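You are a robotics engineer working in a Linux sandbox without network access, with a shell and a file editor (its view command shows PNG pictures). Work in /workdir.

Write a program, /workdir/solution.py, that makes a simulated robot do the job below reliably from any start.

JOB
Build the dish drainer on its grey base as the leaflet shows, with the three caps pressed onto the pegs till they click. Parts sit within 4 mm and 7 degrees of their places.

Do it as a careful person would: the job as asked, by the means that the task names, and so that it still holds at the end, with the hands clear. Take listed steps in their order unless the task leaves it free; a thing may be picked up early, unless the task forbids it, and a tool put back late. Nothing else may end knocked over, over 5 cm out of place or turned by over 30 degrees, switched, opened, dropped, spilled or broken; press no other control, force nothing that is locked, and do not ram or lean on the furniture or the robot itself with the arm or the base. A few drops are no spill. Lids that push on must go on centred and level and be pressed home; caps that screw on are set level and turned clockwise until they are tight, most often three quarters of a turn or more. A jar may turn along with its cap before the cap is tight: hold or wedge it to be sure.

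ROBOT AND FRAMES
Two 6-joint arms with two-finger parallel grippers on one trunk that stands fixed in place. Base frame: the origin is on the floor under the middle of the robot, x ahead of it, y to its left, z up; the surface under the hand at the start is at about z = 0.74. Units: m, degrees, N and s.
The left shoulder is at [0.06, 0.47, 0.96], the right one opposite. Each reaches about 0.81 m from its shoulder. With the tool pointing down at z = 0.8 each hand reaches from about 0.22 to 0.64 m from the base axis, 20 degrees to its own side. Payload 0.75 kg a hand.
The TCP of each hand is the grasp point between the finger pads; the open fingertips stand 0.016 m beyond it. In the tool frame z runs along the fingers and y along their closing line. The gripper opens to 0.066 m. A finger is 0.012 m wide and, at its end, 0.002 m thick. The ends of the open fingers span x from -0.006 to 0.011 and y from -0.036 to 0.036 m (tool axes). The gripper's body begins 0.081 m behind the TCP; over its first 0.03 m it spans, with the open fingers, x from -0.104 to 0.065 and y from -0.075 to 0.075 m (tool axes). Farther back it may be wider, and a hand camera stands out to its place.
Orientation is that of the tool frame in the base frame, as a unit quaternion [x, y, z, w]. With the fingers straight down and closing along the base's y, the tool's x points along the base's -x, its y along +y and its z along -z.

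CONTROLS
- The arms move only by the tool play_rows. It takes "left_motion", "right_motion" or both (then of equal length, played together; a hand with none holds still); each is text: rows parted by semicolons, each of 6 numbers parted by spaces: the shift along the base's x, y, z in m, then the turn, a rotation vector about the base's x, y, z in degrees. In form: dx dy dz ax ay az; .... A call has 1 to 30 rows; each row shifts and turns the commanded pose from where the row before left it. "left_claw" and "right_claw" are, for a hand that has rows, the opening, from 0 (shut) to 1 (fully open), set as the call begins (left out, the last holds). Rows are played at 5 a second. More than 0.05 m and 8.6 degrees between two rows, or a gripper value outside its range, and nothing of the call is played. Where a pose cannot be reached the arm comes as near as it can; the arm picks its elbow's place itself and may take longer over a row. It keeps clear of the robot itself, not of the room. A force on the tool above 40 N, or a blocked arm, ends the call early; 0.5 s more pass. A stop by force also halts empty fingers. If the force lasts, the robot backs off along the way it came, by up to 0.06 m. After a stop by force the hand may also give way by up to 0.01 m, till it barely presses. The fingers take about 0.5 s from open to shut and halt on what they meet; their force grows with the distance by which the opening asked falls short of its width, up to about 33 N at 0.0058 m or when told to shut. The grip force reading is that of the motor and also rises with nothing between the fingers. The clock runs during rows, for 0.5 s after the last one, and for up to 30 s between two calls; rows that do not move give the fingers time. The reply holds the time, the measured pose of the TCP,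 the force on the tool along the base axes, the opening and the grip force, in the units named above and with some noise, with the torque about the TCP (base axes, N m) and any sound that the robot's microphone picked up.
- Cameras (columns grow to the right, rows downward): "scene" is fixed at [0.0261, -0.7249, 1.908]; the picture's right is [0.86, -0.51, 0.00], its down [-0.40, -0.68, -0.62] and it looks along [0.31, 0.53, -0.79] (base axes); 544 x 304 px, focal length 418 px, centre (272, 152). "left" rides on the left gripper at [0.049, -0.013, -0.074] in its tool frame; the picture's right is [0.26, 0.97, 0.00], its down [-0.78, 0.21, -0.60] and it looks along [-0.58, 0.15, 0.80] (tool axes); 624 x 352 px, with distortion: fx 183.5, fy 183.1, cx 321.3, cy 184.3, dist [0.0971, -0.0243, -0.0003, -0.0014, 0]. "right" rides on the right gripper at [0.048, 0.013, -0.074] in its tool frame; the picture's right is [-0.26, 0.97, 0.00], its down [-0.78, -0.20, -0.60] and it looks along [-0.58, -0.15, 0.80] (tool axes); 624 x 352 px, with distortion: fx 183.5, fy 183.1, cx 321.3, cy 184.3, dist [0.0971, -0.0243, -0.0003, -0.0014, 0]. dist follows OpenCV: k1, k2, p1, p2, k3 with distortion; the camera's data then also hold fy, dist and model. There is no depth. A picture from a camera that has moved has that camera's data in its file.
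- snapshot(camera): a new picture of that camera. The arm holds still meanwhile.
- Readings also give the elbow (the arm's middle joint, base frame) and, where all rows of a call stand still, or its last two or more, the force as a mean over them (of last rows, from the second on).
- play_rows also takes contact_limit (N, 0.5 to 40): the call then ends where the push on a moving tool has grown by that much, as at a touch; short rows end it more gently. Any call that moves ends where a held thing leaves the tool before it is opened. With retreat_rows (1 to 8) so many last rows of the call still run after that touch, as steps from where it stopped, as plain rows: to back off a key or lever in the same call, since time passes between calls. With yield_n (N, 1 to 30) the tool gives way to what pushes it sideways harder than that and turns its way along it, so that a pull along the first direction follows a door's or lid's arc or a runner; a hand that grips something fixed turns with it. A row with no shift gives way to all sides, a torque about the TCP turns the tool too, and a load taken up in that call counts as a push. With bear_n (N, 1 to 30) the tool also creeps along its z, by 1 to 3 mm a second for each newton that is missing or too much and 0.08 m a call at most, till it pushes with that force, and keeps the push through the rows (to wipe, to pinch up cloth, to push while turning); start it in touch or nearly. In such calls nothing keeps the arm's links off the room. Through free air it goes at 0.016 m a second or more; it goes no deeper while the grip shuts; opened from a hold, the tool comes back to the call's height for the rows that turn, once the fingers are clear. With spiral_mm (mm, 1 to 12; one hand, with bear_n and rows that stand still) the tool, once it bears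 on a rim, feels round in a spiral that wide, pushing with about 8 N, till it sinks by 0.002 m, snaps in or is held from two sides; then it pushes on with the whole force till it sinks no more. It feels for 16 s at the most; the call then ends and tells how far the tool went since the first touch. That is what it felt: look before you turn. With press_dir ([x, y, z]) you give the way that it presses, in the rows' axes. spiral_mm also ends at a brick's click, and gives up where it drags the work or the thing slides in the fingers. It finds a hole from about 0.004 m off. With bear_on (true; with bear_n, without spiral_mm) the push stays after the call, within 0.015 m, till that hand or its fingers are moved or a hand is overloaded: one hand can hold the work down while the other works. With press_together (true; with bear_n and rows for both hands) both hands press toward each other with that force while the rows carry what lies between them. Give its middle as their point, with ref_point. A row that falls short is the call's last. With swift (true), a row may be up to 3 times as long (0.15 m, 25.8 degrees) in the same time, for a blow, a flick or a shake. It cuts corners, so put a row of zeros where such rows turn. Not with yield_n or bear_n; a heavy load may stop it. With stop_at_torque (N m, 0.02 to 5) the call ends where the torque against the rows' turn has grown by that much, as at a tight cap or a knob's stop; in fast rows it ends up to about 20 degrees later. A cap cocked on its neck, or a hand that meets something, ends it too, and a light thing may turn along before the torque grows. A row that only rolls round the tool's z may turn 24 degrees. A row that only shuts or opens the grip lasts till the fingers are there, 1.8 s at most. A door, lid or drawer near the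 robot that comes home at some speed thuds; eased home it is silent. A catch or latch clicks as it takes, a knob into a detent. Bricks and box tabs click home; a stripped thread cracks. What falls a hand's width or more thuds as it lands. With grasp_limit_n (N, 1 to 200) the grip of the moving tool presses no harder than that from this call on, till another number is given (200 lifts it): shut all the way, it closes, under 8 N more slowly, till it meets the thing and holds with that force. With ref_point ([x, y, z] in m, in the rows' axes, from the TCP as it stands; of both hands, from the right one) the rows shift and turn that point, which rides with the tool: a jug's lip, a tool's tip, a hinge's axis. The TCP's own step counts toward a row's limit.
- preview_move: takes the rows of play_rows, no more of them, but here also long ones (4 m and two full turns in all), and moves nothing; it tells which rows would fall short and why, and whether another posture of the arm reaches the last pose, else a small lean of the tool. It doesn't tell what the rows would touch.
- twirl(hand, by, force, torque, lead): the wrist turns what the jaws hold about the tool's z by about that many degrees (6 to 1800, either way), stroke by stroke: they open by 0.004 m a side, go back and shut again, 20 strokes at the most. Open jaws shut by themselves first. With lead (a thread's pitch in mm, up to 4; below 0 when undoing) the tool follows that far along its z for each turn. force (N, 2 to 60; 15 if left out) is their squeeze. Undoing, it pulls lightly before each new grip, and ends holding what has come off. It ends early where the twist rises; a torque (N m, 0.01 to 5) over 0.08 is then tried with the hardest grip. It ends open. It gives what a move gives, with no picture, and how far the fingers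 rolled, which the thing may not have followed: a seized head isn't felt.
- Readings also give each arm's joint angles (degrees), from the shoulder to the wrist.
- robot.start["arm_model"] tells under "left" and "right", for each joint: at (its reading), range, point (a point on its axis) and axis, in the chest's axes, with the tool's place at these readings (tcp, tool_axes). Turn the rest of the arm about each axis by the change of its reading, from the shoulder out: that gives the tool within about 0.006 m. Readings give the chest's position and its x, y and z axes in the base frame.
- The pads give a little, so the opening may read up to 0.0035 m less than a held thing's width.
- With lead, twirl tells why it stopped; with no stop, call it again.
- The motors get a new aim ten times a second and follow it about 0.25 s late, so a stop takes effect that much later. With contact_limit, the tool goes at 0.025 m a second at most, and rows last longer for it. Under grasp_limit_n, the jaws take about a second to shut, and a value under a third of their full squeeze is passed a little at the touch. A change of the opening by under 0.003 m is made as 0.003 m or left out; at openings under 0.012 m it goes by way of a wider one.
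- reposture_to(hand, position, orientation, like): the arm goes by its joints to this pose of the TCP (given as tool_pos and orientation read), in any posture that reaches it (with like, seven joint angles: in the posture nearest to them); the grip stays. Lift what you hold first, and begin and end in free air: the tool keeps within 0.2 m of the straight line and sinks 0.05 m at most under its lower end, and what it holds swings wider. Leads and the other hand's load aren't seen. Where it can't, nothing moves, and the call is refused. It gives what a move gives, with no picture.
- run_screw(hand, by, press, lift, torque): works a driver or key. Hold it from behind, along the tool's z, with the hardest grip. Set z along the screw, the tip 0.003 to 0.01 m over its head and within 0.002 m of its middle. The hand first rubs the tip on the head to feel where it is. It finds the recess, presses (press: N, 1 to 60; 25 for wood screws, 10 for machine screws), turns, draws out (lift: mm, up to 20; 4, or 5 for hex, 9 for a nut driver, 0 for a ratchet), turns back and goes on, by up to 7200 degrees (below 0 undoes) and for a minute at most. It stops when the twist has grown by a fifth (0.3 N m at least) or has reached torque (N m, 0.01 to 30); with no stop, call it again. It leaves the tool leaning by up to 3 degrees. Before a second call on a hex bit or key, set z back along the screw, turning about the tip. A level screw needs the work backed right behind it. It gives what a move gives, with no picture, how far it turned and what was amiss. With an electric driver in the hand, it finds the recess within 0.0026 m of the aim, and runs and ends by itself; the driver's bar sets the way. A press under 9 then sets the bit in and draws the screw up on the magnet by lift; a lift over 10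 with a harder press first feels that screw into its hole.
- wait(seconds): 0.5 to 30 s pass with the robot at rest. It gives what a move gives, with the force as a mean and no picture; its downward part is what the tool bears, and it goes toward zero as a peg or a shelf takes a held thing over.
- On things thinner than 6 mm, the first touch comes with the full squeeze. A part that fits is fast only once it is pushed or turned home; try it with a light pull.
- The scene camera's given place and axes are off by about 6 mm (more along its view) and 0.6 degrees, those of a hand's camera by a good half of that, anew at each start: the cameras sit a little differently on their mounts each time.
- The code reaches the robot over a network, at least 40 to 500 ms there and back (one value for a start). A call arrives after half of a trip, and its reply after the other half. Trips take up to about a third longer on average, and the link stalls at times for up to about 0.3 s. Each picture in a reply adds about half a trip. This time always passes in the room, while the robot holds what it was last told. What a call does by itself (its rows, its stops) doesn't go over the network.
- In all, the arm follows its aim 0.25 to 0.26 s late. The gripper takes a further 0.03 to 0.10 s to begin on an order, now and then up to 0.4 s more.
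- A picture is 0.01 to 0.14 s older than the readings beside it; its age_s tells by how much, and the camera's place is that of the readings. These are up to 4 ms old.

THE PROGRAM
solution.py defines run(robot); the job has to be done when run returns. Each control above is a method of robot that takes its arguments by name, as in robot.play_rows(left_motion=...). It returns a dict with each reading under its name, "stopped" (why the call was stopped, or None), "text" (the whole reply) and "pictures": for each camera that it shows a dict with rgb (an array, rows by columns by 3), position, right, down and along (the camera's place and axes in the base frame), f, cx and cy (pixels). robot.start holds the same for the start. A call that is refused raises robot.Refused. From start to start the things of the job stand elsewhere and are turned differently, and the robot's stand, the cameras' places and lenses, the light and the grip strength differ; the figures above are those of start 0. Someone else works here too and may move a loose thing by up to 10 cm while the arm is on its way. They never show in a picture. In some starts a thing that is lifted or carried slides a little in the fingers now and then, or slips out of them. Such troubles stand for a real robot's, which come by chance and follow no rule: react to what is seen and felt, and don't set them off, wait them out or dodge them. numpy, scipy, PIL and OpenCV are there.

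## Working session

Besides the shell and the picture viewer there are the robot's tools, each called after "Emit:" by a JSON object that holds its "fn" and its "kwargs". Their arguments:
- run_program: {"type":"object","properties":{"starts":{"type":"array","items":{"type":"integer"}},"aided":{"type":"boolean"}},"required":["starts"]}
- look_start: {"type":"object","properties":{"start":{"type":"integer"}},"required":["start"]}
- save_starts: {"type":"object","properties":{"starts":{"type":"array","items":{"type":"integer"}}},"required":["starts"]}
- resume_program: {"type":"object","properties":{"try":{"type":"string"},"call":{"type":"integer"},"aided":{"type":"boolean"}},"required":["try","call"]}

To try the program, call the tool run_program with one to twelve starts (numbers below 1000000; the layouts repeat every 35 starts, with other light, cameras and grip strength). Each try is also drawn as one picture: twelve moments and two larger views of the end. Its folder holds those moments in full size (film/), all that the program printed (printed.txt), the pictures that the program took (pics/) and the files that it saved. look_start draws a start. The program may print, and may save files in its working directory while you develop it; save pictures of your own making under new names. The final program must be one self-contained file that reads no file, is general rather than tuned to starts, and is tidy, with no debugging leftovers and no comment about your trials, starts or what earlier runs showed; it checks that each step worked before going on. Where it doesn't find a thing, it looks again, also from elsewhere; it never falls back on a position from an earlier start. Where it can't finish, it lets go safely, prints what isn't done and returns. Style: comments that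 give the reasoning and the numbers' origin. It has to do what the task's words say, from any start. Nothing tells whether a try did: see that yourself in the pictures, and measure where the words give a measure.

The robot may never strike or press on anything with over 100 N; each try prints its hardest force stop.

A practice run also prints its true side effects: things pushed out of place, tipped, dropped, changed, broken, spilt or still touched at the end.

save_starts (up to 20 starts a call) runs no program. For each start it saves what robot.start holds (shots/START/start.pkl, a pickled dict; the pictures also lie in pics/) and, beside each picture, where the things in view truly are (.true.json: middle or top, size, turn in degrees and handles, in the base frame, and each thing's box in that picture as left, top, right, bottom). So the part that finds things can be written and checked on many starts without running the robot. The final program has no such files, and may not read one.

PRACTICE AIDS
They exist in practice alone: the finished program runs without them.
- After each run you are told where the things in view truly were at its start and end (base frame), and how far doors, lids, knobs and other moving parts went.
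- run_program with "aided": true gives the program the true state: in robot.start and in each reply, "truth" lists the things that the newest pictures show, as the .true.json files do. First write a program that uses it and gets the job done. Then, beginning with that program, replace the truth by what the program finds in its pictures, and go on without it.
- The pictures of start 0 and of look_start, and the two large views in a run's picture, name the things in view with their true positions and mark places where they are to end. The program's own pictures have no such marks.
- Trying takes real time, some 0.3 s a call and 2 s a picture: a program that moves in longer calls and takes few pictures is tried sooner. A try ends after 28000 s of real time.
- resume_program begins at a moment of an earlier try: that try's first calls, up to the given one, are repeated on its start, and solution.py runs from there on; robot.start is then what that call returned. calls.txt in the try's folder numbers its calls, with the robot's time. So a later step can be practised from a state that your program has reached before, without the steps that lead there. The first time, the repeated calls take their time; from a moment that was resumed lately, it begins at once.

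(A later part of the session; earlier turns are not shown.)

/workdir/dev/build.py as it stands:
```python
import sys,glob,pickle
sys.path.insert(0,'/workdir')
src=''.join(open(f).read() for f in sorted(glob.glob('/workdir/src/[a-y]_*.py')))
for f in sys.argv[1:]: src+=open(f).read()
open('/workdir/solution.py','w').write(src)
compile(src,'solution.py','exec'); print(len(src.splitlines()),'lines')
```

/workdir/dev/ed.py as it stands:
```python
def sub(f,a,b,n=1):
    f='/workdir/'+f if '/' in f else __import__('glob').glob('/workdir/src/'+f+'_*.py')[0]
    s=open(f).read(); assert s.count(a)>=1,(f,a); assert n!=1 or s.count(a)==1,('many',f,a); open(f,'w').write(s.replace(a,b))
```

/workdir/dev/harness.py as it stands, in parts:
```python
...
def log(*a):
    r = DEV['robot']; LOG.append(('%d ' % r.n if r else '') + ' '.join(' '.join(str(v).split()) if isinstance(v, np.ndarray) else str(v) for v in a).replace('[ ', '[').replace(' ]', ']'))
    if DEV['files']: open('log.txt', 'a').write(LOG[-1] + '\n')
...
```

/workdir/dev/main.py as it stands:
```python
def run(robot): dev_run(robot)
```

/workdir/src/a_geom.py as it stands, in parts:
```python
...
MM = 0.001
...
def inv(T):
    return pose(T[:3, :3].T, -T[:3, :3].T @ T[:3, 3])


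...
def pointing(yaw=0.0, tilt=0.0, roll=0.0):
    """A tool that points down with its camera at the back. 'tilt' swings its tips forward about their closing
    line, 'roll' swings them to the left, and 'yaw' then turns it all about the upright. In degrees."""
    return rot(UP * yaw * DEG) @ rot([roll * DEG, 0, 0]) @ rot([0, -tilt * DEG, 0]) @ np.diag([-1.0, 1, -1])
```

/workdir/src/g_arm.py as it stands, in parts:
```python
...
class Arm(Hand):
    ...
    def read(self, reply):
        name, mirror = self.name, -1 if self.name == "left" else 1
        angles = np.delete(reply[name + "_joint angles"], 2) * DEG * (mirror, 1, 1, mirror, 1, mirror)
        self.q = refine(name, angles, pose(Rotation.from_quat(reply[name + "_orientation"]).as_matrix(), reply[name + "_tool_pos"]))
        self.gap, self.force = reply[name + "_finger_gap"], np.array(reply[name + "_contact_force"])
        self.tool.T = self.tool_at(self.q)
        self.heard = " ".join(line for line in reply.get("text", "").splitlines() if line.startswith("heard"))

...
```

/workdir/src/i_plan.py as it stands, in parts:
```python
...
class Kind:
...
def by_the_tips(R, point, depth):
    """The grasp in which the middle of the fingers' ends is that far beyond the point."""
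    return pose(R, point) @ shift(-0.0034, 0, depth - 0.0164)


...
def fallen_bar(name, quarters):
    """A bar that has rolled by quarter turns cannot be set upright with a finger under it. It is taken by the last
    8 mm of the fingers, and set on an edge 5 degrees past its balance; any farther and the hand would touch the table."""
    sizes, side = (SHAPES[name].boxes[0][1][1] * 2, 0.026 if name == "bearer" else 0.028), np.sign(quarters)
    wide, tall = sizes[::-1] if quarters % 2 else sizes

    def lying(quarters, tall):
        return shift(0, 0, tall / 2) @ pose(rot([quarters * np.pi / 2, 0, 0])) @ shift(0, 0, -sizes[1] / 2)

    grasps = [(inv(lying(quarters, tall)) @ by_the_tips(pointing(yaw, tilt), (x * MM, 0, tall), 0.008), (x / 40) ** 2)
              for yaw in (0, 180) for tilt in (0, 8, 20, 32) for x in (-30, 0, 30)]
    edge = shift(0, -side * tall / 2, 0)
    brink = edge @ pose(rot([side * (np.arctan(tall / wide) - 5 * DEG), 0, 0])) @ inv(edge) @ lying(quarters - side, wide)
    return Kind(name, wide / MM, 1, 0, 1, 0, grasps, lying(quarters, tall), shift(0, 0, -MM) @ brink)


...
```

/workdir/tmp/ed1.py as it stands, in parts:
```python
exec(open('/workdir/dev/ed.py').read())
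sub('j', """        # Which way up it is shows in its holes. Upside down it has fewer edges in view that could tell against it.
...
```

Emit:
{"fn": "run_program", "kwargs": {"starts": [105,107,108,109,110,111,112,113,114,115], "aided": true}}

```text
start 105: the program ran to its end; ended at 992 s after 795 calls; force stops 0; side effects: none; picture: runs/040_start105/film.png
truly, at the start (base frame, m): drainer base middle [0.516, 0.093, 0.75], turned -89.0 degrees; notched bearer middle [0.489, 0.57, 0.753], turned -70.0 degrees; notched bearer middle [0.39, 0.482, 0.753], turned -82.0 degrees; hoop rail middle [0.45, 0.293, 0.754], turned -1.0 degrees; hoop rail middle [0.498, 0.336, 0.754], turned 0.0 degrees; peg rail middle [0.475, 0.4, 0.761], turned 0.0 degrees; plate hoop middle [0.523, -0.131, 0.794], turned -85.0 degrees; plate hoop middle [0.527, -0.175, 0.794], turned -85.0 degrees; plate hoop middle [0.532, -0.219, 0.794], turned -85.0 degrees; plate hoop middle [0.536, -0.262, 0.794], turned -85.0 degrees; plate hoop middle [0.54, -0.306, 0.794], turned -85.0 degrees; glass peg middle [0.433, -0.161, 0.8], turned -85.0 degrees; glass peg middle [0.439, -0.227, 0.8], turned -85.0 degrees; glass peg middle [0.445, -0.293, 0.8], turned -85.0 degrees; cutlery cup middle [0.356, -0.331, 0.785], turned -171.0 degrees; peg cap middle [0.333, 0.034, 0.749], turned -47.0 degrees
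truly, at the end (base frame, m): drainer base middle [0.397, 0.074, 0.75], turned -87.0 degrees; notched bearer middle [0.392, 0.194, 0.759], turned -87.0 degrees; notched bearer middle [0.403, -0.046, 0.759], turned 93.0 degrees; hoop rail middle [0.322, 0.07, 0.771], turned -87.0 degrees; hoop rail middle [0.398, 0.074, 0.771], turned -87.0 degrees; peg rail middle [0.474, 0.078, 0.778], turned -87.0 degrees; plate hoop middle [0.364, -0.022, 0.817], turned -87.0 degrees; plate hoop middle [0.362, 0.024, 0.817], turned -87.0 degrees; plate hoop middle [0.359, 0.072, 0.817], turned -87.0 degrees; plate hoop middle [0.357, 0.12, 0.817], turned -87.0 degrees; plate hoop middle [0.355, 0.168, 0.817], turned -87.0 degrees; glass peg middle [0.469, 0.174, 0.823], turned -132.0 degrees; glass peg middle [0.475, 0.054, 0.823], turned -132.0 degrees; glass peg middle [0.472, 0.114, 0.823], turned -132.0 degrees; cutlery cup middle [0.479, -0.03, 0.829], turned 132.0 degrees; peg cap middle [0.475, 0.054, 0.875], turned -148.0 degrees
The drainer is built.
795 JUDGE ok br1.3 br0.3 hl0.9 hl1.0 pl1.2 hp1.9 hp0.4 hp0.1 hp0.5 hp1.0 pg1.1 pg0.8 pg1.0 cp0.7 cp0.8 calls 795 t 991.5 cpu 133

start 107: the program ran to its end; ended at 1141 s after 823 calls; force stops 0; side effects: none; picture: runs/040_start107/film.png
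truly, at the start (base frame, m): drainer base middle [0.395, -0.008, 0.75], turned -93.0 degrees; notched bearer middle [0.408, 0.345, 0.753], turned -91.0 degrees; notched bearer middle [0.465, 0.483, 0.753], turned 148.0 degrees; hoop rail middle [0.474, 0.197, 0.754], turned -1.0 degrees; hoop rail middle [0.451, 0.258, 0.754], turned -1.0 degrees; peg rail middle [0.425, 0.3, 0.761], turned 0.0 degrees; plate hoop middle [0.497, -0.244, 0.794], turned -89.0 degrees; plate hoop middle [0.498, -0.288, 0.794], turned -89.0 degrees; plate hoop middle [0.498, -0.332, 0.794], turned -89.0 degrees; plate hoop middle [0.499, -0.376, 0.794], turned -89.0 degrees; plate hoop middle [0.5, -0.42, 0.794], turned -89.0 degrees; glass peg middle [0.404, -0.268, 0.8], turned -89.0 degrees; glass peg middle [0.405, -0.334, 0.8], turned -89.0 degrees; glass peg middle [0.406, -0.4, 0.8], turned -89.0 degrees; cutlery cup middle [0.399, -0.529, 0.785], turned 163.0 degrees; peg cap middle [0.562, -0.089, 0.749], turned -108.0 degrees
truly, at the end (base frame, m): drainer base middle [0.384, -0.023, 0.75], turned -92.0 degrees; notched bearer middle [0.387, 0.097, 0.759], turned -91.0 degrees; notched bearer middle [0.381, -0.142, 0.759], turned -92.0 degrees; hoop rail middle [0.384, -0.023, 0.771], turned -91.0 degrees; hoop rail middle [0.308, -0.02, 0.771], turned -91.0 degrees; peg rail middle [0.46, -0.024, 0.778], turned -91.0 degrees; plate hoop middle [0.347, 0.024, 0.817], turned -92.0 degrees; plate hoop middle [0.346, -0.022, 0.817], turned -92.0 degrees; plate hoop middle [0.345, -0.116, 0.817], turned -92.0 degrees; plate hoop middle [0.346, -0.069, 0.817], turned -92.0 degrees; plate hoop middle [0.348, 0.074, 0.817], turned -92.0 degrees; glass peg middle [0.462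, 0.072, 0.823], turned 13.0 degrees; glass peg middle [0.461, 0.011, 0.823], turned 11.0 degrees; glass peg middle [0.459, -0.049, 0.823], turned 13.0 degrees; cutlery cup middle [0.458, -0.132, 0.829], turned -78.0 degrees; peg cap middle [0.462, 0.072, 0.875], turned -126.0 degrees
Trouble: the bearer is not where it was
The drainer is built.
823 JUDGE ok br1.2 br1.5 hl0.0 hl0.4 pl1.7 hp2.4 hp0.3 hp2.8 hp1.8 hp1.4 pg2.2 pg0.7 pg0.6 cp2.5 cp2.2 calls 823 t 1140.8 cpu 126

start 108: the program ran to its end; ended at 1036 s after 703 calls; force stops 0; side effects: none; picture: runs/040_start108/film.png
truly, at the start (base frame, m): drainer base middle [0.364, -0.019, 0.75], turned -93.0 degrees; notched bearer middle [0.438, 0.351, 0.753], turned -95.0 degrees; notched bearer middle [0.533, 0.445, 0.753], turned 59.0 degrees; hoop rail middle [0.43, 0.192, 0.754], turned -5.0 degrees; hoop rail middle [0.425, 0.245, 0.754], turned 0.0 degrees; peg rail middle [0.393, 0.299, 0.761], turned 1.0 degrees; plate hoop middle [0.552, -0.245, 0.794], turned -90.0 degrees; plate hoop middle [0.552, -0.289, 0.794], turned -90.0 degrees; plate hoop middle [0.552, -0.333, 0.794], turned -90.0 degrees; plate hoop middle [0.552, -0.377, 0.794], turned -90.0 degrees; plate hoop middle [0.552, -0.421, 0.794], turned -90.0 degrees; glass peg middle [0.459, -0.334, 0.8], turned -90.0 degrees; glass peg middle [0.459, -0.4, 0.8], turned -90.0 degrees; cutlery cup middle [0.485, -0.543, 0.785], turned 71.0 degrees; peg cap middle [0.383, -0.276, 0.749], turned 4.0 degrees; peg cap middle [0.281, -0.45, 0.749], turned 166.0 degrees
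truly, at the end (base frame, m): drainer base middle [0.364, -0.019, 0.75], turned -93.0 degrees; notched bearer middle [0.358, -0.139, 0.759], turned 87.0 degrees; notched bearer middle [0.372, 0.101, 0.759], turned 87.0 degrees; hoop rail middle [0.365, -0.019, 0.771], turned -93.0 degrees; hoop rail middle [0.289, -0.015, 0.771], turned -93.0 degrees; peg rail middle [0.441, -0.024, 0.778], turned -93.0 degrees; plate hoop middle [0.33, 0.029, 0.817], turned -93.0 degrees; plate hoop middle [0.328, -0.017, 0.817], turned -93.0 degrees; plate hoop middle [0.321, -0.114, 0.817], turned -93.0 degrees; plate hoop middle [0.325, -0.065, 0.817], turned -93.0 degrees; plate hoop middle [0.333, 0.081, 0.817], turned -93.0 degrees; glass peg middle [0.447, 0.072, 0.823], turned 11.0 degrees; glass peg middle [0.443, 0.012, 0.823], turned 9.0 degrees; glass peg middle [0.44, -0.047, 0.823], turned 12.0 degrees; cutlery cup middle [0.435, -0.131, 0.829], turned 111.0 degrees; peg cap middle [0.443, 0.012, 0.875], turned 118.0 degrees
The drainer is built.
703 JUDGE ok br0.3 br1.7 hl1.0 hl0.9 pl1.6 hp2.4 hp1.9 hp1.1 hp1.5 hp2.9 pg2.3 pg1.6 pg1.4 cp0.9 cp1.6 calls 703 t 1034.8 cpu 99

start 109: the program ran to its end; ended at 1198 s after 826 calls; force stops 0; side effects: none; picture: runs/040_start109/film.png
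truly, at the start (base frame, m): drainer base middle [0.459, 0.038, 0.75], turned -92.0 degrees; notched bearer middle [0.37, 0.42, 0.753], turned -103.0 degrees; notched bearer middle [0.41, 0.515, 0.753], turned -87.0 degrees; hoop rail middle [0.407, 0.253, 0.754], turned 0.0 degrees; hoop rail middle [0.433, 0.302, 0.754], turned 2.0 degrees; peg rail middle [0.426, 0.356, 0.761], turned 1.0 degrees; plate hoop middle [0.528, -0.23, 0.794], turned -86.0 degrees; plate hoop middle [0.531, -0.274, 0.794], turned -86.0 degrees; plate hoop middle [0.535, -0.318, 0.794], turned -86.0 degrees; plate hoop middle [0.538, -0.361, 0.794], turned -86.0 degrees; plate hoop middle [0.541, -0.405, 0.794], turned -86.0 degrees; glass peg middle [0.437, -0.259, 0.8], turned -86.0 degrees; glass peg middle [0.442, -0.325, 0.8], turned -86.0 degrees; glass peg middle [0.447, -0.39, 0.8], turned -86.0 degrees; cutlery cup middle [0.325, -0.261, 0.785], turned -74.0 degrees; hoop holder middle [0.507, -0.32, 0.752], turned -86.0 degrees
truly, at the end (base frame, m): drainer base middle [0.38, -0.005, 0.75], turned -91.0 degrees; notched bearer middle [0.378, -0.125, 0.759], turned 89.0 degrees; notched bearer middle [0.382, 0.115, 0.759], turned -91.0 degrees; hoop rail middle [0.38, -0.005, 0.771], turned -91.0 degrees; hoop rail middle [0.304, -0.004, 0.771], turned -91.0 degrees; peg rail middle [0.456, -0.006, 0.778], turned -91.0 degrees; plate hoop middle [0.344, 0.043, 0.817], turned -91.0 degrees; plate hoop middle [0.342, -0.005, 0.817], turned -91.0 degrees; plate hoop middle [0.342, -0.052, 0.817], turned -91.0 degrees; plate hoop middle [0.34, -0.1, 0.817], turned -91.0 degrees; plate hoop middle [0.344, 0.094, 0.817], turned -91.0 degrees; glass peg middle [0.457,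 0.09, 0.823], turned 15.0 degrees; glass peg middle [0.457, 0.03, 0.823], turned 10.0 degrees; glass peg middle [0.456, -0.03, 0.823], turned 14.0 degrees; cutlery cup middle [0.455, -0.114, 0.829], turned 19.0 degrees; peg cap middle [0.456, -0.03, 0.875], turned 18.0 degrees
The drainer is built.
826 JUDGE ok br0.1 br0.1 hl0.0 hl0.3 pl0.6 hp1.3 hp0.7 hp0.9 hp0.5 hp2.4 pg0.7 pg0.5 pg0.5 cp1.1 cp0.5 calls 826 t 1197.6 cpu 192

start 110: the program ran to its end; ended at 1021 s after 827 calls; force stops 0; side effects: none; picture: runs/040_start110/film.png
truly, at the start (base frame, m): drainer base middle [0.516, -0.06, 0.75], turned -93.0 degrees; notched bearer middle [0.52, 0.305, 0.753], turned -90.0 degrees; notched bearer middle [0.527, 0.424, 0.753], turned -156.0 degrees; hoop rail middle [0.488, 0.147, 0.754], turned -2.0 degrees; hoop rail middle [0.498, 0.199, 0.754], turned 3.0 degrees; peg rail middle [0.499, 0.258, 0.761], turned 3.0 degrees; plate hoop middle [0.573, -0.277, 0.794], turned -87.0 degrees; plate hoop middle [0.575, -0.321, 0.794], turned -87.0 degrees; plate hoop middle [0.577, -0.365, 0.794], turned -87.0 degrees; plate hoop middle [0.579, -0.409, 0.794], turned -87.0 degrees; plate hoop middle [0.581, -0.453, 0.794], turned -87.0 degrees; glass peg middle [0.481, -0.303, 0.8], turned -87.0 degrees; glass peg middle [0.484, -0.369, 0.8], turned -87.0 degrees; glass peg middle [0.487, -0.435, 0.8], turned -87.0 degrees; cutlery cup middle [0.453, -0.608, 0.785], turned -28.0 degrees; peg cap middle [0.358, -0.146, 0.749], turned 25.0 degrees
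truly, at the end (base frame, m): drainer base middle [0.45, -0.066, 0.75], turned -94.0 degrees; notched bearer middle [0.459, 0.054, 0.759], turned -94.0 degrees; notched bearer middle [0.442, -0.186, 0.759], turned -94.0 degrees; hoop rail middle [0.45, -0.066, 0.771], turned -94.0 degrees; hoop rail middle [0.375, -0.061, 0.771], turned -94.0 degrees; peg rail middle [0.526, -0.071, 0.778], turned -94.0 degrees; plate hoop middle [0.416, -0.015, 0.817], turned -94.0 degrees; plate hoop middle [0.412, -0.062, 0.817], turned -94.0 degrees; plate hoop middle [0.409, -0.111, 0.817], turned -94.0 degrees; plate hoop middle [0.405, -0.159, 0.817], turned -94.0 degrees; plate hoop middle [0.419, 0.032, 0.817], turned -94.0 degrees; glass peg middle [0.533, 0.024, 0.823], turned 23.0 degrees; glass peg middle [0.529, -0.035, 0.823], turned 9.0 degrees; glass peg middle [0.524, -0.095, 0.823], turned 8.0 degrees; cutlery cup middle [0.518, -0.179, 0.829], turned 88.0 degrees; peg cap middle [0.524, -0.095, 0.875], turned -167.0 degrees
The drainer is built.
827 JUDGE ok br0.7 br0.5 hl0.0 hl0.9 pl0.6 hp0.7 hp1.4 hp0.3 hp0.4 hp0.5 pg0.7 pg0.8 pg0.3 cp0.6 cp0.3 calls 827 t 1021.0 cpu 119

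start 111: the program ran to its end; ended at 1114 s after 926 calls; force stops 0; side effects: none; picture: runs/040_start111/film.png
truly, at the start (base frame, m): drainer base middle [0.524, 0.045, 0.75], turned -88.0 degrees; notched bearer middle [0.502, 0.455, 0.753], turned -98.0 degrees; notched bearer middle [0.547, 0.507, 0.753], turned -91.0 degrees; hoop rail middle [0.511, 0.267, 0.754], turned -9.0 degrees; hoop rail middle [0.547, 0.38, 0.754], turned -177.0 degrees; peg rail middle [0.567, 0.583, 0.761], turned 166.0 degrees; plate hoop middle [0.598, -0.19, 0.794], turned -71.0 degrees; plate hoop middle [0.612, -0.231, 0.794], turned -71.0 degrees; plate hoop middle [0.625, -0.273, 0.794], turned -71.0 degrees; plate hoop middle [0.639, -0.315, 0.794], turned -71.0 degrees; plate hoop middle [0.653, -0.357, 0.794], turned -71.0 degrees; glass peg middle [0.516, -0.24, 0.8], turned -71.0 degrees; glass peg middle [0.537, -0.303, 0.8], turned -71.0 degrees; glass peg middle [0.558, -0.365, 0.8], turned -71.0 degrees; cutlery cup middle [0.421, -0.437, 0.785], turned 118.0 degrees; peg cap middle [0.361, -0.036, 0.749], turned -22.0 degrees
truly, at the end (base frame, m): drainer base middle [0.443, -0.008, 0.75], turned -89.0 degrees; notched bearer middle [0.44, 0.112, 0.759], turned -89.0 degrees; notched bearer middle [0.446, -0.128, 0.759], turned -89.0 degrees; hoop rail middle [0.443, -0.007, 0.771], turned -89.0 degrees; hoop rail middle [0.367, -0.009, 0.771], turned 91.0 degrees; peg rail middle [0.519, -0.006, 0.778], turned -89.0 degrees; plate hoop middle [0.406, -0.008, 0.817], turned -89.0 degrees; plate hoop middle [0.404, 0.041, 0.817], turned -89.0 degrees; plate hoop middle [0.406, -0.056, 0.817], turned -89.0 degrees; plate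 hoop middle [0.408, -0.104, 0.817], turned -89.0 degrees; plate hoop middle [0.403, 0.086, 0.817], turned -89.0 degrees; glass peg middle [0.517, 0.09, 0.823], turned 52.0 degrees; glass peg middle [0.518, 0.03, 0.823], turned 18.0 degrees; glass peg middle [0.52, -0.03, 0.823], turned 33.0 degrees; cutlery cup middle [0.522, -0.114, 0.829], turned -150.0 degrees; peg cap middle [0.517, 0.09, 0.875], turned 41.0 degrees
The drainer is built.
926 JUDGE ok br0.9 br0.9 hl1.0 hl0.3 pl0.8 hp1.2 hp1.7 hp0.7 hp1.5 hp1.4 pg0.8 pg0.8 pg0.9 cp1.4 cp0.8 calls 926 t 1113.8 cpu 121

start 112: the program ran to its end; ended at 1210 s after 983 calls; force stops 0; side effects: none; picture: runs/040_start112/film.png
truly, at the start (base frame, m): drainer base middle [0.564, -0.013, 0.75], turned -92.0 degrees; notched bearer middle [0.49, 0.34, 0.753], turned -92.0 degrees; notched bearer middle [0.502, 0.447, 0.753], turned -68.0 degrees; hoop rail middle [0.583, 0.199, 0.754], turned -2.0 degrees; hoop rail middle [0.525, 0.245, 0.754], turned 0.0 degrees; peg rail middle [0.641, 0.285, 0.761], turned 180.0 degrees; plate hoop middle [0.647, -0.283, 0.794], turned -100.0 degrees; plate hoop middle [0.639, -0.327, 0.794], turned -100.0 degrees; plate hoop middle [0.631, -0.37, 0.794], turned -100.0 degrees; plate hoop middle [0.623, -0.413, 0.794], turned -100.0 degrees; plate hoop middle [0.616, -0.457, 0.794], turned -100.0 degrees; glass peg middle [0.552, -0.288, 0.8], turned -100.0 degrees; glass peg middle [0.54, -0.353, 0.8], turned -100.0 degrees; glass peg middle [0.528, -0.418, 0.8], turned -100.0 degrees; cutlery cup middle [0.393, -0.081, 0.785], turned -16.0 degrees; peg cap middle [0.469, -0.396, 0.749], turned -65.0 degrees
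truly, at the end (base frame, m): drainer base middle [0.427, -0.068, 0.75], turned -93.0 degrees; notched bearer middle [0.422, -0.188, 0.759], turned 87.0 degrees; notched bearer middle [0.434, 0.052, 0.759], turned 87.0 degrees; hoop rail middle [0.428, -0.068, 0.771], turned -93.0 degrees; hoop rail middle [0.352, -0.065, 0.771], turned -93.0 degrees; peg rail middle [0.504, -0.071, 0.778], turned -93.0 degrees; plate hoop middle [0.387, -0.113, 0.817], turned -92.0 degrees; plate hoop middle [0.385, -0.162, 0.817], turned -92.0 degrees; plate hoop middle [0.395, 0.027, 0.817], turned -92.0 degrees; plate hoop middle [0.393, -0.018, 0.817], turned -92.0 degrees; plate hoop middle [0.39, -0.066, 0.817], turned -93.0 degrees; glass peg middle [0.509, 0.024, 0.823], turned -2.0 degrees; glass peg middle [0.506, -0.036, 0.823], turned -4.0 degrees; glass peg middle [0.503, -0.095, 0.823], turned -2.0 degrees; cutlery cup middle [0.498, -0.179, 0.829], turned 161.0 degrees; peg cap middle [0.509, 0.024, 0.875], turned -112.0 degrees
Trouble: stopped in row 10 (left hand): the held thing left the tool; the commanded pose is now the measured one
Trouble: the bearer is not between the fingers
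Trouble: the bearer is not between the fingers
Trouble: stopped in row 2 (left hand): the held thing left the tool; the commanded pose is now the measured one
The drainer is built.
983 JUDGE ok br1.3 br0.7 hl1.0 hl1.3 pl1.6 hp1.1 hp1.0 hp3.0 hp1.4 hp0.9 pg1.1 pg1.2 pg1.7 cp1.2 cp1.1 calls 983 t 1209.6 cpu 151

start 113: the program ran to its end; ended at 952 s after 785 calls; force stops 0; side effects: none; picture: runs/040_start113/film.png
truly, at the start (base frame, m): drainer base middle [0.45, 0.106, 0.75], turned 176.0 degrees; notched bearer middle [0.392, 0.455, 0.753], turned 99.0 degrees; notched bearer middle [0.523, 0.589, 0.753], turned -73.0 degrees; hoop rail middle [0.469, 0.292, 0.754], turned 0.0 degrees; hoop rail middle [0.41, 0.338, 0.754], turned -2.0 degrees; peg rail middle [0.415, 0.389, 0.761], turned 1.0 degrees; plate hoop middle [0.51, -0.147, 0.794], turned -90.0 degrees; plate hoop middle [0.51, -0.191, 0.794], turned -90.0 degrees; plate hoop middle [0.51, -0.235, 0.794], turned -90.0 degrees; plate hoop middle [0.51, -0.279, 0.794], turned -90.0 degrees; plate hoop middle [0.51, -0.323, 0.794], turned -90.0 degrees; glass peg middle [0.417, -0.169, 0.8], turned -90.0 degrees; glass peg middle [0.417, -0.235, 0.8], turned -90.0 degrees; glass peg middle [0.417, -0.301, 0.8], turned -90.0 degrees; cutlery cup middle [0.294, -0.136, 0.785], turned -22.0 degrees; peg cap middle [0.337, -0.361, 0.749], turned -44.0 degrees
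truly, at the end (base frame, m): drainer base middle [0.403, 0.031, 0.75], turned 177.0 degrees; notched bearer middle [0.523, 0.024, 0.759], turned 177.0 degrees; notched bearer middle [0.284, 0.038, 0.759], turned 177.0 degrees; hoop rail middle [0.404, 0.031, 0.771], turned -3.0 degrees; hoop rail middle [0.408, 0.107, 0.771], turned -3.0 degrees; peg rail middle [0.399, -0.045, 0.778], turned 177.0 degrees; plate hoop middle [0.502, 0.063, 0.817], turned -3.0 degrees; plate hoop middle [0.454, 0.065, 0.817], turned -3.0 degrees; plate hoop middle [0.406, 0.069, 0.817], turned -3.0 degrees; plate hoop middle [0.358, 0.071, 0.817], turned -3.0 degrees; plate hoop middle [0.312, 0.074, 0.817], turned -3.0 degrees; glass peg middle [0.494, -0.05, 0.823], turned -17.0 degrees; glass peg middle [0.434, -0.047, 0.823], turned -35.0 degrees; glass peg middle [0.374, -0.043, 0.823], turned -139.0 degrees; cutlery cup middle [0.291, -0.039, 0.829], turned 80.0 degrees; peg cap middle [0.434, -0.047, 0.875], turned 71.0 degrees
The drainer is built.
785 JUDGE ok br0.7 br1.1 hl1.0 hl1.0 pl0.5 hp1.5 hp1.8 hp1.0 hp1.1 hp2.9 pg0.9 pg1.0 pg1.2 cp0.6 cp1.0 calls 785 t 951.6 cpu 116

start 114: the program ran to its end; ended at 1015 s after 891 calls; force stops 0; side effects: none; picture: runs/040_start114/film.png
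truly, at the start (base frame, m): drainer base middle [0.428, 0.0, 0.75], turned -90.0 degrees; notched bearer middle [0.411, 0.372, 0.753], turned 90.0 degrees; notched bearer middle [0.41, 0.463, 0.753], turned 70.0 degrees; hoop rail middle [0.424, 0.202, 0.754], turned 1.0 degrees; hoop rail middle [0.425, 0.245, 0.754], turned 0.0 degrees; peg rail middle [0.438, 0.31, 0.761], turned -2.0 degrees; plate hoop middle [0.501, -0.218, 0.794], turned -77.0 degrees; plate hoop middle [0.511, -0.261, 0.794], turned -77.0 degrees; plate hoop middle [0.521, -0.304, 0.794], turned -77.0 degrees; plate hoop middle [0.53, -0.347, 0.794], turned -77.0 degrees; plate hoop middle [0.54, -0.39, 0.794], turned -77.0 degrees; glass peg middle [0.415, -0.26, 0.8], turned -77.0 degrees; glass peg middle [0.43, -0.325, 0.8], turned -77.0 degrees; glass peg middle [0.445, -0.389, 0.8], turned -77.0 degrees; cutlery cup middle [0.311, -0.291, 0.785], turned 147.0 degrees; peg cap middle [0.341, -0.426, 0.749], turned -170.0 degrees
truly, at the end (base frame, m): drainer base middle [0.428, 0.0, 0.75], turned -90.0 degrees; notched bearer middle [0.429, -0.12, 0.759], turned -90.0 degrees; notched bearer middle [0.429, 0.12, 0.759], turned 90.0 degrees; hoop rail middle [0.429, 0.0, 0.771], turned -90.0 degrees; hoop rail middle [0.353, 0.001, 0.771], turned -90.0 degrees; peg rail middle [0.505, 0.0, 0.778], turned -90.0 degrees; plate hoop middle [0.391, 0.002, 0.817], turned -90.0 degrees; plate hoop middle [0.391, -0.048, 0.817], turned -90.0 degrees; plate hoop middle [0.391, -0.097, 0.817], turned -90.0 degrees; plate hoop middle [0.391, 0.051, 0.817], turned -90.0 degrees; plate hoop middle [0.391, 0.097, 0.817], turned -90.0 degrees; glass peg middle [0.505, 0.096, 0.823], turned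 60.0 degrees; glass peg middle [0.505, 0.036, 0.823], turned 50.0 degrees; glass peg middle [0.505, -0.024, 0.823], turned 31.0 degrees; cutlery cup middle [0.505, -0.108, 0.829], turned -123.0 degrees; peg cap middle [0.505, 0.096, 0.875], turned -29.0 degrees
The drainer is built.
891 JUDGE ok br1.0 br1.0 hl1.0 hl1.4 pl1.1 hp2.2 hp1.0 hp1.4 hp3.2 hp1.4 pg1.0 pg1.0 pg1.0 cp1.1 cp1.0 calls 891 t 1014.9 cpu 192

start 115: the program ran to its end; ended at 1044 s after 846 calls; force stops 0; side effects: none; picture: runs/040_start115/film.png
truly, at the start (base frame, m): drainer base middle [0.567, 0.044, 0.75], turned -89.0 degrees; notched bearer middle [0.581, 0.409, 0.753], turned -102.0 degrees; notched bearer middle [0.525, 0.502, 0.753], turned 78.0 degrees; hoop rail middle [0.516, 0.237, 0.754], turned 0.0 degrees; hoop rail middle [0.547, 0.295, 0.754], turned -5.0 degrees; peg rail middle [0.525, 0.35, 0.761], turned 0.0 degrees; plate hoop middle [0.647, -0.238, 0.794], turned -90.0 degrees; plate hoop middle [0.647, -0.282, 0.794], turned -90.0 degrees; plate hoop middle [0.648, -0.326, 0.794], turned -90.0 degrees; plate hoop middle [0.648, -0.37, 0.794], turned -90.0 degrees; plate hoop middle [0.648, -0.414, 0.794], turned -90.0 degrees; glass peg middle [0.554, -0.261, 0.8], turned -90.0 degrees; glass peg middle [0.555, -0.327, 0.8], turned -90.0 degrees; glass peg middle [0.555, -0.393, 0.8], turned -90.0 degrees; cutlery cup middle [0.399, -0.257, 0.785], turned -142.0 degrees; peg cap middle [0.6, -0.162, 0.749], turned -84.0 degrees
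truly, at the end (base frame, m): drainer base middle [0.44, -0.036, 0.75], turned -89.0 degrees; notched bearer middle [0.441, -0.156, 0.759], turned -89.0 degrees; notched bearer middle [0.439, 0.084, 0.759], turned 91.0 degrees; hoop rail middle [0.44, -0.036, 0.771], turned -89.0 degrees; hoop rail middle [0.364, -0.037, 0.771], turned -89.0 degrees; peg rail middle [0.516, -0.034, 0.778], turned -89.0 degrees; plate hoop middle [0.403, -0.133, 0.817], turned -89.0 degrees; plate hoop middle [0.403, -0.084, 0.817], turned -89.0 degrees; plate hoop middle [0.402, -0.036, 0.817], turned -89.0 degrees; plate hoop middle [0.401, 0.012, 0.817], turned -89.0 degrees; plate hoop middle [0.401, 0.06, 0.817], turned -89.0 degrees; glass peg middle [0.515, 0.062, 0.823], turned 16.0 degrees; glass peg middle [0.515, 0.001, 0.823], turned 30.0 degrees; glass peg middle [0.516, -0.059, 0.823], turned 17.0 degrees; cutlery cup middle [0.517, -0.143, 0.829], turned -68.0 degrees; peg cap middle [0.515, 0.062, 0.875], turned -25.0 degrees
The drainer is built.
846 JUDGE ok br1.1 br1.1 hl0.0 hl0.3 pl0.8 hp0.8 hp0.7 hp0.7 hp0.7 hp1.0 pg1.0 pg0.5 pg0.5 cp1.1 cp1.0 calls 846 t 1043.5 cpu 138
```

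```bash
cd /workdir; cat > tmp/j1.py <<'EOF'
from sv import *
import pickle,glob,sys
rows=[]
for d in sorted(glob.glob('/workdir/runs/03[67]_*')+glob.glob('/workdir/runs/04*')):
    try: last=open(d+'/log.txt').read().strip().split('\n')[-1]
    except: continue
    if 'JUDGE ok' not in last: continue
    L=pickle.load(open(d+'/log.pkl','rb'))
    tr=[l[3]['truth'] for l in L if l[1]=='snapshot' and l[3].get('truth')][-1]
    t=[x for x in tr if x['name']=='drainer base'][0]
    rails=[x for x in tr if x['name']=='hoop rail']; hoops=[x for x in tr if x['name']=='plate hoop']
    if len(hoops)<5: continue
    a=np.radians(t['yaw']); ex=np.array([np.cos(a),np.sin(a),0])
    hx=sorted((((np.array(h['centre'])-t['centre'])@ex*1000),h['tilt']) for h in hoops)
    print(d[-12:], 'rails',[round((np.array(r['centre'])-t['centre'])@ex*1000,1) for r in rails],'hoops',[(round(x-48*(i-2),1),tl) for i,(x,tl) in enumerate(hx)])
print(tr[0])
EOF
cd tmp; python3 j1.py 2>&1 | sed 's/np.float64//g' | tail -32
```

```text
/036_start57 rails [(0.0), (1.7)] hoops [((0.3), 0), ((0.3), 0), ((1.4), 0), ((1.4), 0), ((1.4), 0)]
/036_start58 rails [(0.0), (1.0)] hoops [((3.0), 3), ((1.0), 0), ((1.0), 0), ((0.0), 0), ((1.0), 0)]
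/036_start59 rails [(0.0), (0.7)] hoops [((2.4), 3), ((0.3), 0), ((-0.6), 0), ((-0.6), 0), ((-1.6), 3)]
/036_start60 rails [(-0.9), (0.0)] hoops [((-0.3), 0), ((-2.1), 3), ((1.1), 3), ((-1.7), 2), ((-0.6), 0)]
/036_start61 rails [(0.0), (0.3)] hoops [((-0.7), 2), ((0.4), 0), ((0.6), 0), ((0.8), 0), ((1.0), 0)]
/036_start63 rails [(1.1), (1.1)] hoops [((0.6), 0), ((0.8), 0), ((1.1), 0), ((1.3), 0), ((1.5), 0)]
/036_start64 rails [(0.0), (1.0)] hoops [((2.0), 2), ((3.0), 3), ((1.0), 0), ((1.0), 0), ((1.0), 0)]
/036_start65 rails [(0.1), (1.1)] hoops [((0.6), 0), ((-1.1), 3), ((-1.9), 3), ((0.4), 0), ((0.6), 0)]
/036_start67 rails [(0.0), (0.0)] hoops [((0.9), 0), ((1.9), 2), ((0.0), 0), ((0.1), 0), ((0.2), 0)]
037_start101 rails [(0.0), (0.3)] hoops [((-2.4), 3), ((-0.3), 0), ((1.7), 2), ((1.7), 3), ((-0.3), 0)]
037_start103 rails [(0.0), (-0.3)] hoops [((2.3), 3), ((0.3), 1), ((-0.6), 1), ((-0.6), 1), ((-0.6), 1)]
037_start104 rails [(-0.6), (0.0)] hoops [((0.3), 0), ((0.5), 0), ((-0.3), 0), ((-0.2), 0), ((0.1), 0)]
037_start106 rails [(-0.7), (0.0)] hoops [((-0.4), 0), ((-0.3), 0), ((-2.3), 3), ((-0.3), 0), ((1.7), 3)]
/037_start85 rails [(1.1), (1.4)] hoops [((1.3), 0), ((0.5), 0), ((0.8), 0), ((-1.1), 3), ((1.2), 0)]
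/037_start87 rails [(0.1), (0.3)] hoops [((-1.0), 2), ((0.4), 0), ((1.8), 2), ((0.0), 0), ((-1.7), 3)]
/037_start91 rails [(1.0), (-0.0)] hoops [((0.0), 0), ((3.0), 3), ((-0.0), 0), ((1.0), 0), ((-1.0), 2)]
040_start105 rails [(0.1), (0.1)] hoops [((-0.1), 0), ((-0.0), 0), ((0.0), 0), ((0.1), 0), ((-1.9), 3)]
040_start107 rails [(0.0), (-0.3)] hoops [((0.3), 0), ((2.3), 3), ((0.3), 0), ((-0.7), 0), ((-1.7), 2)]
040_start108 rails [(-0.1), (-0.1)] hoops [((-2.2), 3), ((1.8), 2), ((-0.1), 0), ((-0.0), 0), ((1.1), 2)]
040_start109 rails [(0.0), (0.3)] hoops [((-2.4), 3), ((0.6), 0), ((0.7), 0), ((-0.3), 0), ((-0.3), 0)]
040_start110 rails [(0.0), (0.2)] hoops [((0.4), 0), ((-0.5), 0), ((-1.3), 2), ((-0.2), 0), ((-0.1), 0)]
040_start111 rails [(-1.0), (-0.3)] hoops [((1.3), 3), ((-1.7), 2), ((-0.6), 0), ((-0.7), 0), ((-0.6), 0)]
040_start112 rails [(-0.1), (0.9)] hoops [((2.8), 3), ((-0.2), 0), ((-0.1), 0), ((-1.0), 1), ((0.1), 0)]
040_start113 rails [(-1.0), (-1.0)] hoops [((-1.2), 0), ((-1.2), 0), ((-1.0), 0), ((-1.0), 0), ((-2.9), 2)]
040_start114 rails [(0.0), (-1.0)] hoops [((-1.0), 0), ((-3.0), 3), ((-2.0), 2), ((0.0), 0), ((1.0), 2)]
040_start115 rails [(0.0), (-0.3)] hoops [((-0.7), 0), ((-0.7), 0), ((-0.7), 0), ((-0.7), 0), ((0.3), 0)]
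{'name': 'drainer base', 'centre': [0.44, -0.036, 0.75], 'size': [0.33, 0.23, 0.02], 'yaw': -89.0, 'tilt': 0, 'foot_top_z': [0.74, 0.76]}
```

```bash
cd /workdir; grep -n "TROUBLE\|PICK\|PLACE\|SEARCH\|found\|shut\|righting\|!!" runs/040_start112/log.txt | cut -c1-170 | sed -n 1,48p
```

```text
57:37 PICK right cup [0.392 -0.089 0.74] reach 0.508 lean 0 q456 -0 63 79
61:46   shut 0.0542 [0.8 -0.4 0.1 0. 0.2 0.2]
63:48 PLACE right cup [0.542 -0.584 0.74] reach 0.499 lean 1 q456 -1 61 -88
81:86 PICK left bearer [0.51 0.437 0.74] reach 0.517 lean 15 q456 -6 72 -19
85:99   shut 0.0191 [-0.3 -0.6 0.8 -0.2 0.1 -0.1]
87:101 PLACE left bearer [0.431 -0.008 0.746] reach 0.560 lean 15 q456 14 59 120
88:103   !! stopped in row 10 (left hand): the held thing left the tool; the commanded pose is now the measured one
89:103 TROUBLE stopped in row 10 (left hand): the held thing left the tool; the commanded pose is now the measured one
91:105 SEARCH close ('bearer', array([0.48 , 0.316, 0.816]))
131:114   found bearer [0.47 0.314 0.778] False up -0.76
132:114 righting bearer 300 0 120 92
133:114 righting bearer 15 1 120 92
135:114 PICK left bearer [0.47 0.314 0.778] reach 0.460 lean 40 q456 -43 66 36
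141:129   shut 0.0191 [1.9 0.5 0.1 0.1 0.4 0.]
143:131 PLACE left bearer [0.379 0.456 0.765] reach 0.463 lean 43 q456 -2 87 88
148:141 SEARCH close ('bearer', array([0.379, 0.456, 0.765]))
181:150   found bearer [0.394 0.46 0.75] False up -0.03
182:150 righting bearer 11 1 126 72
184:150 PICK left bearer [0.394 0.46 0.75] reach 0.315 lean 2 q456 0 30 -91
188:161   shut 0.0172 [1.1 -0.2 -0.4 0.4 0.1 -0.2]
189:162 TROUBLE the bearer is not between the fingers
191:163 SEARCH close ('bearer', array([0.394, 0.46 , 0.75]))
208:172   found bearer [0.39 0.46 0.751] False up -0.01
209:172 righting bearer 11 1 126 72
211:172 PICK left bearer [0.39 0.46 0.751] reach 0.315 lean 0 q456 0 32 89
216:184   shut 0.0172 [0.2 0.9 -0.3 -0.1 0.1 -0.1]
217:185 TROUBLE the bearer is not between the fingers
219:186 SEARCH close ('bearer', array([0.39 , 0.46 , 0.749]))
256:195   found bearer [0.385 0.46 0.75] False up -0.02
257:195 righting bearer 17 1 126 70
259:195 PICK left bearer [0.385 0.46 0.75] reach 0.311 lean 1 q456 -0 31 -84
263:208   shut 0.025 [0.6 -2.3 -0.9 0.2 0.3 0.2]
265:210 PLACE left bearer [0.38 0.456 0.744] reach 0.504 lean 57 q456 2 103 -88
269:220 SEARCH close ('bearer', array([0.38 , 0.456, 0.744]))
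280:229   found bearer [0.384 0.453 0.74] False up 1.00
283:229 PICK left bearer [0.496 0.33 0.74] reach 0.419 lean 0 q456 -0 43 -16
287:246   shut 0.0191 [-0.2 0.6 2. -0.3 -0.1 0.]
289:248 PLACE left bearer [0.431 -0.008 0.746] reach 0.579 lean 0 q456 -0 74 -51
295:259 PICK right bearer [0.43 -0.006 0.746] reach 0.555 lean 15 q456 -15 60 -112
299:275   shut 0.0191 [-0.6 1. 1.3 -0.1 -0. -0.2]
301:277 PLACE right bearer [0.418 -0.197 0.746] reach 0.508 lean 15 q456 9 70 32
314:299 PICK left bearer [0.383 0.453 0.74] reach 0.342 lean 12 q456 18 39 -124
318:319   shut 0.0191 [0.3 2.1 2.4 -0.3 0.1 0.1]
320:321 PLACE left bearer [0.434 0.042 0.746] reach 0.505 lean 12 q456 12 50 -60
332:346 PICK left hoop rail [0.587 0.188 0.74] reach 0.520 lean 12 q456 8 48 -34
336:365   shut 0.0218 [-1.4 -0.8 -1.5 -0. 0.1 -0.1]
338:367 PLACE left hoop rail [0.426 -0.077 0.757] reach 0.591 lean 12 q456 -9 70 45
350:391 PICK left hoop rail [0.529 0.235 0.74] reach 0.449 lean 12 q456 10 37 -38
```

```bash
cd /workdir; sed -n '/^def bar/,/^SHAPES/p' src/b_shapes.py | head -70; python3 - <<'EOF'
exec(open('/workdir/dev/ed.py').read())
sub('i', """    grasps = [(inv(lying(quarters, tall)) @ by_the_tips(pointing(yaw, tilt), (x * MM, 0, tall), 0.008), (x / 40) ** 2)
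              for yaw in (0, 180) for tilt in (0, 8, 20, 32) for x in (-30, 0, 30)]
""", """    offsets = (-30, 30) if name == "bearer" and quarters % 2 else (-30, 0, 30)     # no finger goes into the middle notch
    grasps = [(inv(lying(quarters, tall)) @ by_the_tips(pointing(yaw, tilt), (x * MM, 0, tall), 0.008), (x / 40) ** 2)
              for yaw in (0, 180) for tilt in (0, 8, 20, 32) for x in offsets]
""")
EOF
python3 dev/build.py dev/harness.py dev/main.py; python3 -c "import solution"
```

```text
2906 lines
```

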